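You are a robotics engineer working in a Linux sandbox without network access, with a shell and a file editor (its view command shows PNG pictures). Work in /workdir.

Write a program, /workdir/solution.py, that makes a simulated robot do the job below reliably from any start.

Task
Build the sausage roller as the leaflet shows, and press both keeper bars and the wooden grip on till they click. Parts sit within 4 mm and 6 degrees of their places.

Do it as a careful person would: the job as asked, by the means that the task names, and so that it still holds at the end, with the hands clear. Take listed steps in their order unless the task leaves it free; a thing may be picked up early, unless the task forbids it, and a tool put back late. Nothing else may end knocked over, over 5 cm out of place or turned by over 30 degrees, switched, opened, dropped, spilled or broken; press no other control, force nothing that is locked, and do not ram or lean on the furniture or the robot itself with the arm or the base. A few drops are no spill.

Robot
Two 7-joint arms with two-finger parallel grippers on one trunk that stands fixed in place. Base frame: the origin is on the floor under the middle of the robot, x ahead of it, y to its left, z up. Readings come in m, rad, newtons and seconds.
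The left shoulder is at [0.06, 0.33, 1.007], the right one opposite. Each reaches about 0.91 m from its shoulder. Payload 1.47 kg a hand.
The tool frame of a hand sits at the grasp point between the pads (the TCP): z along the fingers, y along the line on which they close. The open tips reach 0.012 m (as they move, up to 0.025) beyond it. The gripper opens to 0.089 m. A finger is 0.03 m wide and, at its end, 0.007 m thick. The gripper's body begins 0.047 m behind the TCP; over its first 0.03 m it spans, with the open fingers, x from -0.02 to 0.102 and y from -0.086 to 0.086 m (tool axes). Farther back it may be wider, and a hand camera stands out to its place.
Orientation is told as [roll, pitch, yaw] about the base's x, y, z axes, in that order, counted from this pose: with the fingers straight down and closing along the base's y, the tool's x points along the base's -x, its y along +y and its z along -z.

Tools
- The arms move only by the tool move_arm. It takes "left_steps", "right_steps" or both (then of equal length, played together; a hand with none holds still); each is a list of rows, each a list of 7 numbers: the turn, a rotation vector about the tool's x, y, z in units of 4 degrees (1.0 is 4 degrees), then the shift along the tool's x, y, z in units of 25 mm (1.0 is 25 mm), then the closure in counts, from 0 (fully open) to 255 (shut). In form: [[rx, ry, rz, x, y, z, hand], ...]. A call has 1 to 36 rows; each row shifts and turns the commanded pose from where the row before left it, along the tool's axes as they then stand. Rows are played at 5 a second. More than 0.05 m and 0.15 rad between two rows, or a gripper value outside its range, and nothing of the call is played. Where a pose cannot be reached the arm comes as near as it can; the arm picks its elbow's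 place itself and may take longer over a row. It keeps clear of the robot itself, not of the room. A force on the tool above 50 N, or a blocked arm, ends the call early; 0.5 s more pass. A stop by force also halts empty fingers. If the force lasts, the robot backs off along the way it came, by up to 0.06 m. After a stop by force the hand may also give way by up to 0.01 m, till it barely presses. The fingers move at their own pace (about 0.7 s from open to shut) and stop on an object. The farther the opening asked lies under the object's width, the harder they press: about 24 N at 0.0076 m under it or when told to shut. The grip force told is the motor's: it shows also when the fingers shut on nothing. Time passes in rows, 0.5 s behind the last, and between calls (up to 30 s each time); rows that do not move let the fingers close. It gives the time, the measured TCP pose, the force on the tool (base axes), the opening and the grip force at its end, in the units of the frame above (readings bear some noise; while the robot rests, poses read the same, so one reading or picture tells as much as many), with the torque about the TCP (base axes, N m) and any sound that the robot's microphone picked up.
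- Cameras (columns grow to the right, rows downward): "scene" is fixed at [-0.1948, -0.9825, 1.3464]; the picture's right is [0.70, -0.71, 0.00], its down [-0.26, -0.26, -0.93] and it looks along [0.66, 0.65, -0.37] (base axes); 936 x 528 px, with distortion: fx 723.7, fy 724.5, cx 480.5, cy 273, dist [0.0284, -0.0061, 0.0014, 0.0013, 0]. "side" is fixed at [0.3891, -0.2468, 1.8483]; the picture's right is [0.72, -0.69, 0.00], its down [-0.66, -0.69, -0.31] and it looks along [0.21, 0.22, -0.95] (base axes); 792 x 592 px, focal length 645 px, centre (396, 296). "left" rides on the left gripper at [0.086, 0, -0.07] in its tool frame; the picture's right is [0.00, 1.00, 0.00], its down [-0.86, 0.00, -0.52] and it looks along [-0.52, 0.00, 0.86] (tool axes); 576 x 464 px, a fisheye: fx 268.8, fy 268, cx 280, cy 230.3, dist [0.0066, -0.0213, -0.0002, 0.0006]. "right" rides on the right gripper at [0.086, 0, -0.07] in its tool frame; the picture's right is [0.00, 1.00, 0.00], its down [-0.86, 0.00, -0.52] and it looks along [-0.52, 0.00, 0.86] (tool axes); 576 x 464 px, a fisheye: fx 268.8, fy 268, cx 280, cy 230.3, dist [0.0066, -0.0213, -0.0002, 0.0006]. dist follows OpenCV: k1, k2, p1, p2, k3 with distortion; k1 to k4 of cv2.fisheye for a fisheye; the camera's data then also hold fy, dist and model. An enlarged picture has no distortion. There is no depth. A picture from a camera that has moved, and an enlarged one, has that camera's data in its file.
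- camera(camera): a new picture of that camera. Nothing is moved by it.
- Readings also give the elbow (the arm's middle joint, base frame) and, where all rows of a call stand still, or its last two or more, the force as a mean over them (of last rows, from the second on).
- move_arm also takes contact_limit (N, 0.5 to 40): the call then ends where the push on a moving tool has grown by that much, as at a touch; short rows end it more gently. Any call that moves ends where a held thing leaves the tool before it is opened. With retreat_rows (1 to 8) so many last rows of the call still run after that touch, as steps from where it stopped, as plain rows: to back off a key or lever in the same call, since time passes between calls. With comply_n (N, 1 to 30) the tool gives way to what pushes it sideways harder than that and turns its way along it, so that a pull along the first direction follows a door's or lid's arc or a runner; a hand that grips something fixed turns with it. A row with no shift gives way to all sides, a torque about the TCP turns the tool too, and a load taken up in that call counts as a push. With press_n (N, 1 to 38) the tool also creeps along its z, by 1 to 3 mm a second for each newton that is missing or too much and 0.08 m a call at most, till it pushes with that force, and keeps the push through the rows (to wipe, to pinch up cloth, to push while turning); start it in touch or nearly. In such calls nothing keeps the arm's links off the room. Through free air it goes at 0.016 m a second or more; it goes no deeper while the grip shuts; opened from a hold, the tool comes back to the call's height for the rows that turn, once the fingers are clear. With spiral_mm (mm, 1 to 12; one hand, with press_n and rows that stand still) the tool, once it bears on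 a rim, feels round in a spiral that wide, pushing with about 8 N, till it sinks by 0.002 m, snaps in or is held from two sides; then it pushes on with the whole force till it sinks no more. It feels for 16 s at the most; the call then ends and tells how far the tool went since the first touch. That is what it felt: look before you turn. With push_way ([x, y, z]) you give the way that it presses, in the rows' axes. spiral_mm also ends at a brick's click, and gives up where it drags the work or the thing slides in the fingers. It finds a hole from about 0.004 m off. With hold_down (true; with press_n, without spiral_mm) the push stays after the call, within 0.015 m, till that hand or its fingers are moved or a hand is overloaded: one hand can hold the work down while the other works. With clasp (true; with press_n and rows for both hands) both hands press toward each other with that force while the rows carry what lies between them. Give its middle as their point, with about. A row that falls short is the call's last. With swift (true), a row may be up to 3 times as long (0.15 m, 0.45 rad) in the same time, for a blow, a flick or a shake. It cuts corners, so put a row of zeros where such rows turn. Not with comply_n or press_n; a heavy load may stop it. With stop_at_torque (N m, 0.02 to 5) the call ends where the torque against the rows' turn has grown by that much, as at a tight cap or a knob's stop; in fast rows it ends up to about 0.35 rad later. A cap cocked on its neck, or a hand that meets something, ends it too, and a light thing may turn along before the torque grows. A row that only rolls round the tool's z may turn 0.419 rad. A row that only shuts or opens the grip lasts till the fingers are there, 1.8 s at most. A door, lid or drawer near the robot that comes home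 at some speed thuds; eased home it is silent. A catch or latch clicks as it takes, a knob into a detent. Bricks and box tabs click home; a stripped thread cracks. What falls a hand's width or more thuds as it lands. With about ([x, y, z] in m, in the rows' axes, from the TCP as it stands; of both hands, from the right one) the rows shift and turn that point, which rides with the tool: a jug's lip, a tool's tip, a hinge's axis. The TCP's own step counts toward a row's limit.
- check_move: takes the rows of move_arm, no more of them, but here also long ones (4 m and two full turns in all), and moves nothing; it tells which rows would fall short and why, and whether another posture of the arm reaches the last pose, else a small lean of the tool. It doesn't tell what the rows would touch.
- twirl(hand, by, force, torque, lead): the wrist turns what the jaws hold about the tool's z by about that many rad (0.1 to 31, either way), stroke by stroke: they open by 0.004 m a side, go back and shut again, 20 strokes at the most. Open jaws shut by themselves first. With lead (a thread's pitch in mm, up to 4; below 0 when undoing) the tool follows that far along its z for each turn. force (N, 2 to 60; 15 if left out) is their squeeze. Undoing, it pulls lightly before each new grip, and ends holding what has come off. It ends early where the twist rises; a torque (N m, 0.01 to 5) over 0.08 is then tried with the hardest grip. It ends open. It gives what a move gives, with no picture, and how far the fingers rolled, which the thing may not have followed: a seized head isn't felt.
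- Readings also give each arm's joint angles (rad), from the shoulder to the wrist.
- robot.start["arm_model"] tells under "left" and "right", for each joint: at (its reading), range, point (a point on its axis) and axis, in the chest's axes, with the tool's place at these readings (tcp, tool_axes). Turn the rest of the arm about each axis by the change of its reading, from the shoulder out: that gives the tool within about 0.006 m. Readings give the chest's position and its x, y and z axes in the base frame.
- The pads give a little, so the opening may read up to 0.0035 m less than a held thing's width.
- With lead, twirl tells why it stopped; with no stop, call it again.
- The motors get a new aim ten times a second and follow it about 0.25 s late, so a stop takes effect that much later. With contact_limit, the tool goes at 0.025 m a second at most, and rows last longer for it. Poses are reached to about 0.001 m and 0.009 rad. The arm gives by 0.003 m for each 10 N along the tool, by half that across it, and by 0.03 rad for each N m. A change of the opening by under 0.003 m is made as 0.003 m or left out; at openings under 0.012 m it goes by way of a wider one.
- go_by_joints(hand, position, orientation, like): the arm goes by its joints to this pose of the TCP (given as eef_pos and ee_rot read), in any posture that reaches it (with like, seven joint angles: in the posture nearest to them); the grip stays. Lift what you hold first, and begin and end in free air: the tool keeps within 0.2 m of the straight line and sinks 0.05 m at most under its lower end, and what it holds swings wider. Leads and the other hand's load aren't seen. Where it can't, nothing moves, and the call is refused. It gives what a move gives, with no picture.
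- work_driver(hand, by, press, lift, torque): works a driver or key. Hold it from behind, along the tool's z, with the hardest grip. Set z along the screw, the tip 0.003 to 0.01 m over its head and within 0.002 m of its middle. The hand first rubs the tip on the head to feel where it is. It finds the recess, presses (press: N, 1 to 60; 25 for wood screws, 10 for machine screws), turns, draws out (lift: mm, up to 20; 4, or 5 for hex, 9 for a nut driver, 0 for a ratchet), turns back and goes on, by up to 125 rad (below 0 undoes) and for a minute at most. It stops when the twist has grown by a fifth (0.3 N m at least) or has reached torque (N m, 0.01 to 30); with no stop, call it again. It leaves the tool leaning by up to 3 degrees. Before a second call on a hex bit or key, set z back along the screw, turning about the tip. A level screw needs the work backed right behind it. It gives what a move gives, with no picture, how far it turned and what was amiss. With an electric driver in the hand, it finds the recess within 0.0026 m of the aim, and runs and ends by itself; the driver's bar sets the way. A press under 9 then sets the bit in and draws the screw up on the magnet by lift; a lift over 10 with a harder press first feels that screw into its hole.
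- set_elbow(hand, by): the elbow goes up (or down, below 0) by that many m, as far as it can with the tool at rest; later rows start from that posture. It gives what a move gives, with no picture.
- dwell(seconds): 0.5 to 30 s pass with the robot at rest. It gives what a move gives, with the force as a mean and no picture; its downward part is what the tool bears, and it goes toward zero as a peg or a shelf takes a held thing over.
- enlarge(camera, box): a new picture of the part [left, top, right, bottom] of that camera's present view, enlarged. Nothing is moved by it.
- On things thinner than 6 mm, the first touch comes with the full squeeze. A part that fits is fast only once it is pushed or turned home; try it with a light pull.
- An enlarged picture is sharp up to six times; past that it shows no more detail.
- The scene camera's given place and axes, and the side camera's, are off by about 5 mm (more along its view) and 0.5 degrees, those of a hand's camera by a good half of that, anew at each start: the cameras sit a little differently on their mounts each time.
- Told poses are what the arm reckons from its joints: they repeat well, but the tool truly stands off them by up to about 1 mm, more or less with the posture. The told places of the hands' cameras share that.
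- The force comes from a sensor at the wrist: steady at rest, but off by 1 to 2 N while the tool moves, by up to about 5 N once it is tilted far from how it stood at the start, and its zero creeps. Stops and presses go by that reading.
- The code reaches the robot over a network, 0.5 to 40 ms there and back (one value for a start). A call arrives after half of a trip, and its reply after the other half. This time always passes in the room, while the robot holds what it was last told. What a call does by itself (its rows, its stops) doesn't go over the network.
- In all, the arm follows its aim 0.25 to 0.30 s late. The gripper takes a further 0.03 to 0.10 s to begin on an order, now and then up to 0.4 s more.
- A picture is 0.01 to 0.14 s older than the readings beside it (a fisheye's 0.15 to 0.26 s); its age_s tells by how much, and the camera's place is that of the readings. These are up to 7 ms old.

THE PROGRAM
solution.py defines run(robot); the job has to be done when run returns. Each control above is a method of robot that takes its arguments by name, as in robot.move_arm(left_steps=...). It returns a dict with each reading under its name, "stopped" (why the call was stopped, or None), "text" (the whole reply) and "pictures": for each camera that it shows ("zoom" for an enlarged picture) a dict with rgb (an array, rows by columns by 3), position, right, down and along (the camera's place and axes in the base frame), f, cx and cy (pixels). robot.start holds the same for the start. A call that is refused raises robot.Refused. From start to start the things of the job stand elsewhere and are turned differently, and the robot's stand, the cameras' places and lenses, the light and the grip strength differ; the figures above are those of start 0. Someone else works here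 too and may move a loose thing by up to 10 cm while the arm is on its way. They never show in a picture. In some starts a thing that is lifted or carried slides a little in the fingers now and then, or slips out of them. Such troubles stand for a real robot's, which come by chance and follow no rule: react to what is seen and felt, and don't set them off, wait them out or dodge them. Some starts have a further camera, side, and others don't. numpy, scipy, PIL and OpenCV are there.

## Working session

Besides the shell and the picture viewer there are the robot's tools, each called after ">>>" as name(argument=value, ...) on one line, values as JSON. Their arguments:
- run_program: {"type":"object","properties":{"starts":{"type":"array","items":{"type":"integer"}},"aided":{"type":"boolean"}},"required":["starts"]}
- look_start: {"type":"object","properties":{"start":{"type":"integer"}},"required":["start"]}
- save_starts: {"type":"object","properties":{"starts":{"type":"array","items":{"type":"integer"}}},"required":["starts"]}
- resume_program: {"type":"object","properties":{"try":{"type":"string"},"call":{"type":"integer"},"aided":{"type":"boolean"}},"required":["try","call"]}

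Start 0 reads:
t: 0.0
left_eef_pos: [0.4645, 0.2625, 1.0037]
left_ee_rot: [0.0, 0.0, -0.002]
left_force: [0.0, 0.0, 0.0]
left_ft_torque: [0.0, 0.0, 0.0]
left_grip_width: 0.0888
left_grasp_force: 0.2
left_joint angles: [1.48, -0.578, -1.084, 2.14, -0.52, 1.333, -2.538]
left_elbow: [0.094, 0.4731, 1.2662]
right_eef_pos: [0.4474, -0.1188, 1.0392]
right_ee_rot: [0.0, 0.0, 0.0]
right_force: [0.0, 0.0, 0.0]
right_ft_torque: [0.0, 0.0, 0.0]
right_grip_width: 0.0888
right_grasp_force: 0.1
right_joint angles: [0.698, -0.129, -0.187, 1.972, -0.024, 1.299, -2.621]
right_elbow: [0.076, -0.329, 1.3041]
chest position: [0.0, 0.0, 1.007]
chest axes: [[1.0, 0.0, 0.0], [0.0, 1.0, 0.0], [0.0, 0.0, 1.0]]
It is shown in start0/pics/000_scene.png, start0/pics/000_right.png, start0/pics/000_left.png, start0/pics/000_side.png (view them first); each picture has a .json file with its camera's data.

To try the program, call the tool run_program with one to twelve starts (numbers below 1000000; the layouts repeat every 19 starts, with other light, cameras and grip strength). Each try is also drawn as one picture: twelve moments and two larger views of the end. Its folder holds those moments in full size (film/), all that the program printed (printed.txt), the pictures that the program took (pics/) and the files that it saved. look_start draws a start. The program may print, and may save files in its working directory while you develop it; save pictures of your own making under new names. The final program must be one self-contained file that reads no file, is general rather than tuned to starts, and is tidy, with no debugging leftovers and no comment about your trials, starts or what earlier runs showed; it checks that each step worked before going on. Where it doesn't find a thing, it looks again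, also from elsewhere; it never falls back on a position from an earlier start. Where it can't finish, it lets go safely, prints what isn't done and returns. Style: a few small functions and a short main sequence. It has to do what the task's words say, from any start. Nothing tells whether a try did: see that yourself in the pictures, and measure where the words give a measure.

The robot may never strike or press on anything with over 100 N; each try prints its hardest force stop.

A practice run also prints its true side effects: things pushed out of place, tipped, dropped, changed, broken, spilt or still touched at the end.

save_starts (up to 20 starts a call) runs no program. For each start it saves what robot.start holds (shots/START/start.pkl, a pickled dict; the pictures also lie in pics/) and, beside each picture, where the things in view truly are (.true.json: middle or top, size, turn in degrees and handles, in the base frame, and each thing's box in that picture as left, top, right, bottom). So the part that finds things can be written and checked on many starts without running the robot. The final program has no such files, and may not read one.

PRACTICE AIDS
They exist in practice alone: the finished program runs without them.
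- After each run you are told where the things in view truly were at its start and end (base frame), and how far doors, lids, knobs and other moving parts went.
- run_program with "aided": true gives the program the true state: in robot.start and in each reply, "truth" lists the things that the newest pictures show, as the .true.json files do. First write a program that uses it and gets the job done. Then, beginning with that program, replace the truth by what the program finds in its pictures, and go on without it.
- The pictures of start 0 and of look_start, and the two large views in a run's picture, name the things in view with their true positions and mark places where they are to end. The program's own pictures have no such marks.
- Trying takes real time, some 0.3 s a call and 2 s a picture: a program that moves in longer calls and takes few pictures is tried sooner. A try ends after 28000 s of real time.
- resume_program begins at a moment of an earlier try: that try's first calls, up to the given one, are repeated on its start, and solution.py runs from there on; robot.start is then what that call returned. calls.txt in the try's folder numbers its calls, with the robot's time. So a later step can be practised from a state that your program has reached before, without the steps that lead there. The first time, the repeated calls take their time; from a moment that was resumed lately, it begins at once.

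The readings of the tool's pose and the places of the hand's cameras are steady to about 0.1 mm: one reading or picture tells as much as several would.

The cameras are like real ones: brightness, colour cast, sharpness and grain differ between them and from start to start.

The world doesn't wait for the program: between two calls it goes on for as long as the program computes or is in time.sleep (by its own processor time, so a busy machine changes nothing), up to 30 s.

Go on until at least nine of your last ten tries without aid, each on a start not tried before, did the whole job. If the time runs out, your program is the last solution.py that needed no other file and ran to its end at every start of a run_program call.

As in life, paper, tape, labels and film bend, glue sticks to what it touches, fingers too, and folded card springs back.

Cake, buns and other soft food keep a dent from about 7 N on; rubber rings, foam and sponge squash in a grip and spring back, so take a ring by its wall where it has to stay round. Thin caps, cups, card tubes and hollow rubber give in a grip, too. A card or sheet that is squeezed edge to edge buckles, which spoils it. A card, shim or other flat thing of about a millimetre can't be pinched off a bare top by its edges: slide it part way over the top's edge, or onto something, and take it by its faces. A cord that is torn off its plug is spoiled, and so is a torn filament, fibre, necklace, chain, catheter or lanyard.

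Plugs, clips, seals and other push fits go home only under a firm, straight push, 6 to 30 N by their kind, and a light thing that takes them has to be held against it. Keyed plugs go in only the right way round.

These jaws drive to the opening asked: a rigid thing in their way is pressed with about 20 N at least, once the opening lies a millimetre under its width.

```bash
cd /workdir; ls -laR . | head -60; for f in start0/pics/*.json; do echo $f; cat $f; echo; done; nproc; free -g; python3 -c "import cv2, scipy, numpy, sys; print(cv2.__version__, scipy.__version__, numpy.__version__, sys.version)"; pip list 2>/dev/null
```

```text
.:
total 16
drwxr-xr-x  4 agent agent 4096 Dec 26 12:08 .
drwxr-xr-x 22 root  root  4096 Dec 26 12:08 ..
drwxr-xr-x  2 agent agent 4096 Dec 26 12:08 pics
drwxr-xr-x  3 agent agent 4096 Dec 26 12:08 start0

./pics:
total 8
drwxr-xr-x 2 agent agent 4096 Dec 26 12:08 .
drwxr-xr-x 4 agent agent 4096 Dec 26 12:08 ..

./start0:
total 12
drwxr-xr-x 3 agent agent 4096 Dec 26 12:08 .
drwxr-xr-x 4 agent agent 4096 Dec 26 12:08 ..
drwxr-xr-x 2 agent agent 4096 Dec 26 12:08 pics

./start0/pics:
total 1884
drwxr-xr-x 2 agent agent   4096 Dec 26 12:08 .
drwxr-xr-x 3 agent agent   4096 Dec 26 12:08 ..
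-rw-r--r-- 1 agent agent    273 Jan  1  1970 000_left.json
-rw-r--r-- 1 agent agent 339611 Jan  1  1970 000_left.png
-rw-r--r-- 1 agent agent    274 Jan  1  1970 000_right.json
-rw-r--r-- 1 agent agent 334319 Jan  1  1970 000_right.png
-rw-r--r-- 1 agent agent    277 Jan  1  1970 000_scene.json
-rw-r--r-- 1 agent agent 595198 Jan  1  1970 000_scene.png
-rw-r--r-- 1 agent agent    199 Jan  1  1970 000_side.json
-rw-r--r-- 1 agent agent 628265 Jan  1  1970 000_side.png
start0/pics/000_left.json
{"position": [0.3785, 0.2631, 1.0734], "right": [0.0029, 1.0, 0.0005], "down": [0.8558, -0.0027, 0.5173], "along": [0.5174, -0.0011, -0.8558], "f": 268.8, "cx": 280.0, "cy": 230.3, "fy": 268.0, "dist": [0.0066, -0.0213, -0.0002, 0.0006], "model": "fisheye", "age_s": 0.244}
start0/pics/000_right.json
{"position": [0.3619, -0.1181, 1.1086], "right": [0.0003, 1.0, -0.0006], "down": [0.8559, 0.0001, 0.5171], "along": [0.5171, -0.0007, -0.8559], "f": 268.8, "cx": 280.0, "cy": 230.3, "fy": 268.0, "dist": [0.0066, -0.0213, -0.0002, 0.0006], "model": "fisheye", "age_s": 0.202}
start0/pics/000_scene.json
{"position": [-0.1948, -0.9825, 1.3464], "right": [0.7017, -0.7125, 0.0], "down": [-0.2637, -0.2597, -0.929], "along": [0.6619, 0.6519, -0.3702], "f": 723.7, "cx": 480.5, "cy": 273.0, "fy": 724.5, "dist": [0.0284, -0.0061, 0.0014, 0.0013, 0], "model": "radial", "age_s": 0.057}
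start0/pics/000_side.json
{"position": [0.3891, -0.2468, 1.8483], "right": [0.7211, -0.6928, 0.0], "down": [-0.6593, -0.6862, -0.3073], "along": [0.2129, 0.2216, -0.9516], "f": 645.2, "cx": 396.0, "cy": 296.0, "age_s": 0.079}
2
               total        used        free      shared  buff/cache   available
Mem:               3           0           3           0           0           3
Swap:              0           0           0
4.12.0 1.16.1 2.3.5 3.13.15 (main, Aug  5 2026, 12:25:43) [GCC 15.3.0]
```

View /workdir/start0/pics/000_scene.png

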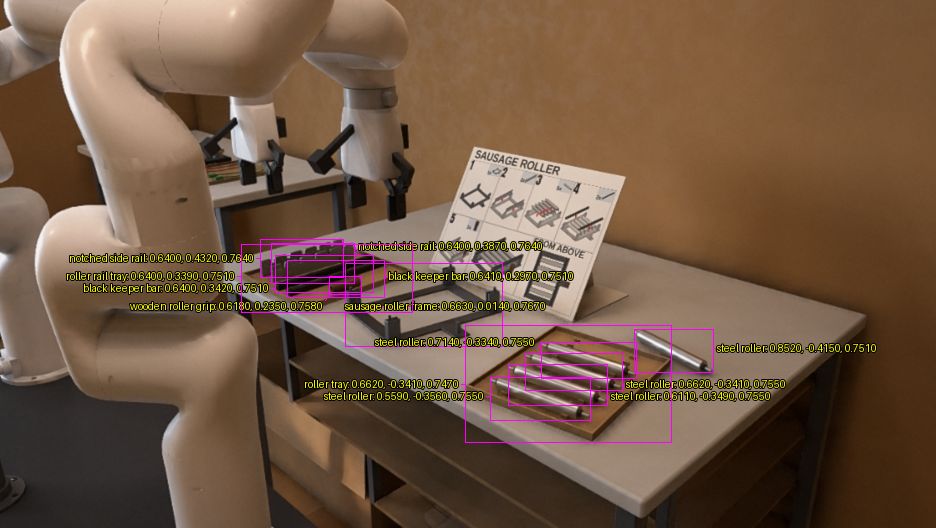

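View /workdir/start0/pics/000_side.png

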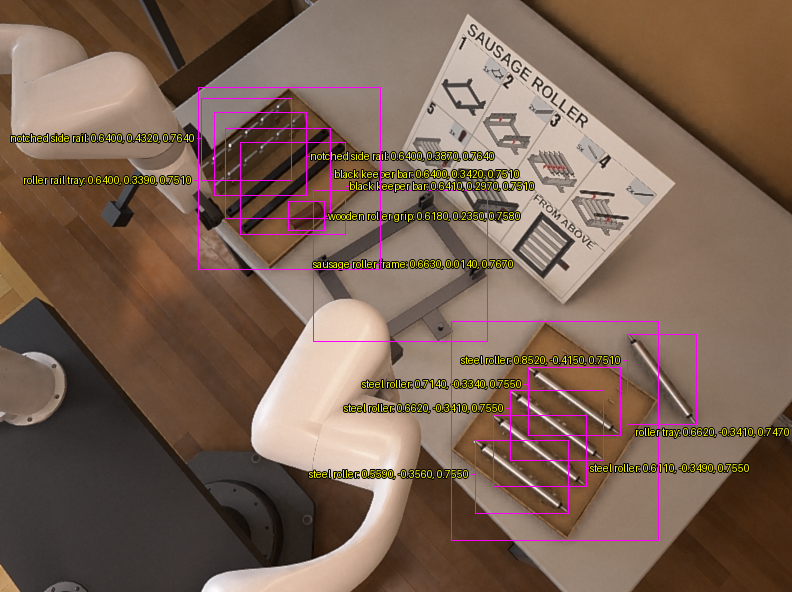

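View /workdir/start0/pics/000_left.png

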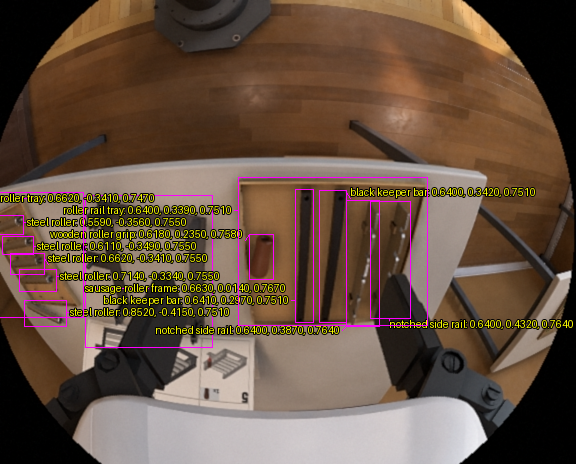

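View /workdir/start0/pics/000_right.png

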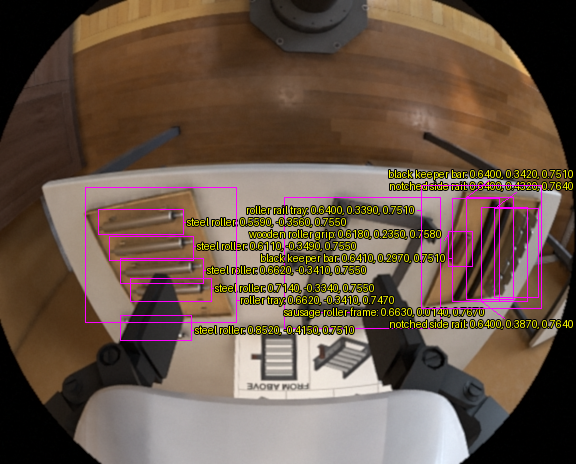

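>>> save_starts(starts=[0,1,2,3,4,5,6,7,8,9,10,11,12,13,14,15,16,17,18])

```text
shots/0: start.pkl, pics/000_scene.true.json, pics/000_right.true.json, pics/000_left.true.json, pics/000_side.true.json
shots/1: start.pkl, pics/000_scene.true.json, pics/000_right.true.json, pics/000_left.true.json, pics/000_side.true.json
shots/2: start.pkl, pics/000_scene.true.json, pics/000_right.true.json, pics/000_left.true.json, pics/000_side.true.json
shots/3: start.pkl, pics/000_scene.true.json, pics/000_right.true.json, pics/000_left.true.json, pics/000_side.true.json
shots/4: start.pkl, pics/000_scene.true.json, pics/000_right.true.json, pics/000_left.true.json, pics/000_side.true.json
shots/5: start.pkl, pics/000_scene.true.json, pics/000_right.true.json, pics/000_left.true.json, pics/000_side.true.json
shots/6: start.pkl, pics/000_scene.true.json, pics/000_right.true.json, pics/000_left.true.json, pics/000_side.true.json
shots/7: start.pkl, pics/000_scene.true.json, pics/000_right.true.json, pics/000_left.true.json, pics/000_side.true.json
shots/8: start.pkl, pics/000_scene.true.json, pics/000_right.true.json, pics/000_left.true.json, pics/000_side.true.json
shots/9: start.pkl, pics/000_scene.true.json, pics/000_right.true.json, pics/000_left.true.json, pics/000_side.true.json
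shots/10: start.pkl, pics/000_scene.true.json, pics/000_right.true.json, pics/000_left.true.json, pics/000_side.true.json
shots/11: start.pkl, pics/000_scene.true.json, pics/000_right.true.json, pics/000_left.true.json, pics/000_side.true.json
shots/12: start.pkl, pics/000_scene.true.json, pics/000_right.true.json, pics/000_left.true.json, pics/000_side.true.json
shots/13: start.pkl, pics/000_scene.true.json, pics/000_right.true.json, pics/000_left.true.json, pics/000_side.true.json
shots/14: start.pkl, pics/000_scene.true.json, pics/000_right.true.json, pics/000_left.true.json, pics/000_side.true.json
shots/15: start.pkl, pics/000_scene.true.json, pics/000_right.true.json, pics/000_left.true.json, pics/000_side.true.json
shots/16: start.pkl, pics/000_scene.true.json, pics/000_right.true.json, pics/000_left.true.json, pics/000_side.true.json
shots/17: start.pkl, pics/000_scene.true.json, pics/000_right.true.json, pics/000_left.true.json, pics/000_side.true.json
shots/18: start.pkl, pics/000_scene.true.json, pics/000_right.true.json, pics/000_left.true.json, pics/000_side.true.json
```

```bash
cd /workdir; ls shots/0 shots/0/pics; cat shots/0/pics/000_side.true.json; python3 -c "
import pickle
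d=pickle.load(open('shots/0/start.pkl','rb'))
for k,v in d.items():
    if k=='pictures':
        for c,p in v.items(): print(c,{a:(b.shape if a=='rgb' else b) for a,b in p.items()})
    else: print(k,':',v)
"
```

```text
shots/0:
pics
start.pkl

shots/0/pics:
000_left.json
000_left.png
000_left.true.json
000_right.json
000_right.png
000_right.true.json
000_scene.json
000_scene.png
000_scene.true.json
000_side.json
000_side.png
000_side.true.json
{"time_s": 0.0, "things": [{"name": "sausage roller frame", "centre": [0.663, 0.014, 0.767], "size": [0.241, 0.256, 0.054], "yaw": -101.0, "tilt": 0, "foot_top_z": [0.74, 0.794], "box": [313, 190, 487, 341]}, {"name": "notched side rail", "centre": [0.64, 0.432, 0.764], "size": [0.219, 0.004, 0.04], "yaw": 0.0, "tilt": 0, "foot_top_z": [0.744, 0.784], "box": [201, 98, 291, 180]}, {"name": "notched side rail", "centre": [0.64, 0.387, 0.764], "size": [0.219, 0.004, 0.04], "yaw": 0.0, "tilt": 0, "foot_top_z": [0.744, 0.784], "box": [214, 112, 306, 195]}, {"name": "steel roller", "centre": [0.559, -0.356, 0.755], "size": [0.182, 0.022, 0.022], "yaw": -82.0, "tilt": 2, "foot_top_z": [0.744, 0.766], "box": [475, 440, 568, 513]}, {"name": "steel roller", "centre": [0.611, -0.349, 0.755], "size": [0.182, 0.022, 0.022], "yaw": -82.0, "tilt": 2, "foot_top_z": [0.744, 0.766], "box": [493, 415, 586, 486]}, {"name": "steel roller", "centre": [0.662, -0.341, 0.755], "size": [0.182, 0.022, 0.022], "yaw": -82.0, "tilt": 2, "foot_top_z": [0.744, 0.766], "box": [510, 390, 603, 460]}, {"name": "steel roller", "centre": [0.714, -0.334, 0.755], "size": [0.182, 0.022, 0.022], "yaw": -82.0, "tilt": 2, "foot_top_z": [0.744, 0.766], "box": [528, 367, 620, 435]}, {"name": "steel roller", "centre": [0.852, -0.415, 0.751], "size": [0.182, 0.022, 0.022], "yaw":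 78.0, "tilt": 0, "foot_top_z": [0.74, 0.762], "box": [627, 334, 696, 424]}, {"name": "black keeper bar", "centre": [0.64, 0.342, 0.751], "size": [0.014, 0.252, 0.014], "yaw": -90.0, "tilt": 0, "foot_top_z": [0.744, 0.758], "box": [225, 128, 330, 218]}, {"name": "black keeper bar", "centre": [0.641, 0.297, 0.751], "size": [0.014, 0.252, 0.014], "yaw": -90.0, "tilt": 0, "foot_top_z": [0.744, 0.758], "box": [240, 142, 345, 234]}, {"name": "wooden roller grip", "centre": [0.618, 0.235, 0.758], "size": [0.029, 0.029, 0.066], "yaw": 168.0, "tilt": 87, "foot_top_z": [0.741, 0.774], "box": [288, 201, 324, 230]}, {"name": "roller rail tray", "centre": [0.64, 0.339, 0.751], "size": [0.26, 0.28, 0.022], "yaw": -90.0, "tilt": 0, "foot_top_z": [0.74, 0.762], "box": [198, 87, 380, 269]}, {"name": "roller tray", "centre": [0.662, -0.341, 0.747], "size": [0.23, 0.28, 0.014], "yaw": -82.0, "tilt": 0, "foot_top_z": [0.74, 0.754], "box": [451, 321, 658, 540]}]}stopped : None
text : t: 0.0
left_eef_pos: [0.4645, 0.2625, 1.0037]
left_ee_rot: [0.0, 0.0, -0.002]
left_force: [0.0, 0.0, 0.0]
left_ft_torque: [0.0, 0.0, 0.0]
left_grip_width: 0.0888
left_grasp_force: 0.2
left_joint angles: [1.48, -0.578, -1.084, 2.14, -0.52, 1.333, -2.538]
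left_elbow: [0.094, 0.4731, 1.2662]
right_eef_pos: [0.4474, -0.1188, 1.0392]
right_ee_rot: [0.0, 0.0, 0.0]
right_force: [0.0, 0.0, 0.0]
right_ft_torque: [0.0, 0.0, 0.0]
right_grip_width: 0.0888
right_grasp_force: 0.1
right_joint angles: [0.698, -0.129, -0.187, 1.972, -0.024, 1.299, -2.621]
right_elbow: [0.076, -0.329, 1.3041]
chest position: [0.0, 0.0, 1.007]
chest axes: [[1.0, 0.0, 0.0], [0.0, 1.0, 0.0], [0.0, 0.0, 1.0]]
t : 0.0
left_eef_pos : [0.4645, 0.2625, 1.0037]
left_ee_rot : [0.0, 0.0, -0.002]
left_force : [0.0, 0.0, 0.0]
left_ft_torque : [0.0, 0.0, 0.0]
left_grip_width : 0.0888
left_grasp_force : 0.2
left_joint angles : [1.48, -0.578, -1.084, 2.14, -0.52, 1.333, -2.538]
left_elbow : [0.094, 0.4731, 1.2662]
right_eef_pos : [0.4474, -0.1188, 1.0392]
right_ee_rot : [0.0, 0.0, 0.0]
right_force : [0.0, 0.0, 0.0]
right_ft_torque : [0.0, 0.0, 0.0]
right_grip_width : 0.0888
right_grasp_force : 0.1
right_joint angles : [0.698, -0.129, -0.187, 1.972, -0.024, 1.299, -2.621]
right_elbow : [0.076, -0.329, 1.3041]
chest position : [0.0, 0.0, 1.007]
chest axes : [[1.0, 0.0, 0.0], [0.0, 1.0, 0.0], [0.0, 0.0, 1.0]]
scene {'position': array([-0.1948, -0.9825,  1.3464]), 'right': array([ 0.7017, -0.7125,  0.    ]), 'down': array([-0.2637, -0.2597, -0.929 ]), 'along': array([ 0.6619,  0.6519, -0.3702]), 'f': 723.7, 'cx': 480.5, 'cy': 273.0, 'fy': 724.5, 'dist': array([ 0.0284, -0.0061,  0.0014,  0.0013,  0.    ]), 'model': 'radial', 'age_s': 0.057, 'rgb': (528, 936, 3)}
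right {'position': array([ 0.3619, -0.1181,  1.1086]), 'right': array([ 3.e-04,  1.e+00, -6.e-04]), 'down': array([8.559e-01, 1.000e-04, 5.171e-01]), 'along': array([ 5.171e-01, -7.000e-04, -8.559e-01]), 'f': 268.8, 'cx': 280.0, 'cy': 230.3, 'fy': 268.0, 'dist': array([ 0.0066, -0.0213, -0.0002,  0.0006]), 'model': 'fisheye', 'age_s': 0.202, 'rgb': (464, 576, 3)}
left {'position': array([0.3785, 0.2631, 1.0734]), 'right': array([2.9e-03, 1.0e+00, 5.0e-04]), 'down': array([ 0.8558, -0.0027,  0.5173]), 'along': array([ 0.5174, -0.0011, -0.8558]), 'f': 268.8, 'cx': 280.0, 'cy': 230.3, 'fy': 268.0, 'dist': array([ 0.0066, -0.0213, -0.0002,  0.0006]), 'model': 'fisheye', 'age_s': 0.244, 'rgb': (464, 576, 3)}
side {'position': array([ 0.3891, -0.2468,  1.8483]), 'right': array([ 0.7211, -0.6928,  0.    ]), 'down': array([-0.6593, -0.6862, -0.3073]), 'along': array([ 0.2129,  0.2216, -0.9516]), 'f': 645.2, 'cx': 396.0, 'cy': 296.0, 'age_s': 0.079, 'rgb': (592, 792, 3)}
arm_model : {'left': {'at': [1.48021, -0.57753, -1.0842, 2.13908, -0.51993, 1.33308, -2.53736], 'range': [[-3.05433, 3.05433], [-2.02458, 2.05949], [-3.05433, 3.05433], [-0.05236, 3.15905], [-3.05433, 3.05433], [-1.65806, 3.10669], [-3.05433, 3.05433]], 'point': [[0.06, 0.33, 0.0], [0.06, 0.33, 0.0], [0.0455, 0.4893, 0.2455], [0.0936, 0.473, 0.2589], [0.402, 0.3058, 0.2435], [0.402, 0.3058, 0.2435], [0.4644, 0.2625, 0.1465]], 'axis': [[0.0, 0.0, -1.0], [0.9959, 0.0904, 0.0], [0.0494, -0.5437, -0.8378], [0.3987, 0.7798, -0.4826], [-0.7984, 0.5541, 0.2358], [0.5702, 0.8215, 0.0002], [0.0002, -0.0003, 1.0]], 'slides': [False, False, False, False, False, False, False], 'tcp': [0.4644, 0.2626, -0.0033], 'tool_axes': [[-1.0, 0.0025, 0.0002], [0.0025, 1.0, 0.0003], [-0.0002, 0.0003, -1.0]]}, 'right': {'at': [0.69778, -0.12985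, -0.18605, 1.97222, -0.02513, 1.29783, -2.62166], 'range': [[-3.05433, 3.05433], [-2.02458, 2.05949], [-3.05433, 3.05433], [-0.05236, 3.15905], [-3.05433, 3.05433], [-1.65806, 3.10669], [-3.05433, 3.05433]], 'point': [[0.06, -0.33, 0.0], [0.06, -0.33, 0.0], [0.0309, -0.3544, 0.2905], [0.0764, -0.3289, 0.2972], [0.3817, -0.1563, 0.2792], [0.3817, -0.1563, 0.2792], [0.4476, -0.1186, 0.1822]], 'axis': [[0.0, 0.0, 1.0], [-0.6425, 0.7663, 0.0], [-0.0992, -0.0832, 0.9916], [-0.491, 0.8709, 0.0239], [0.8355, 0.4784, -0.2703], [-0.497, 0.8678, -0.0002], [-0.0005, -0.0005, -1.0]], 'slides': [False, False, False, False, False, False, False], 'tcp': [0.4475, -0.1187, 0.0324], 'tool_axes': [[-1.0, -0.0003, 0.0005], [-0.0003, 1.0, -0.0005], [-0.0005, -0.0005, -1.0]]}}
```

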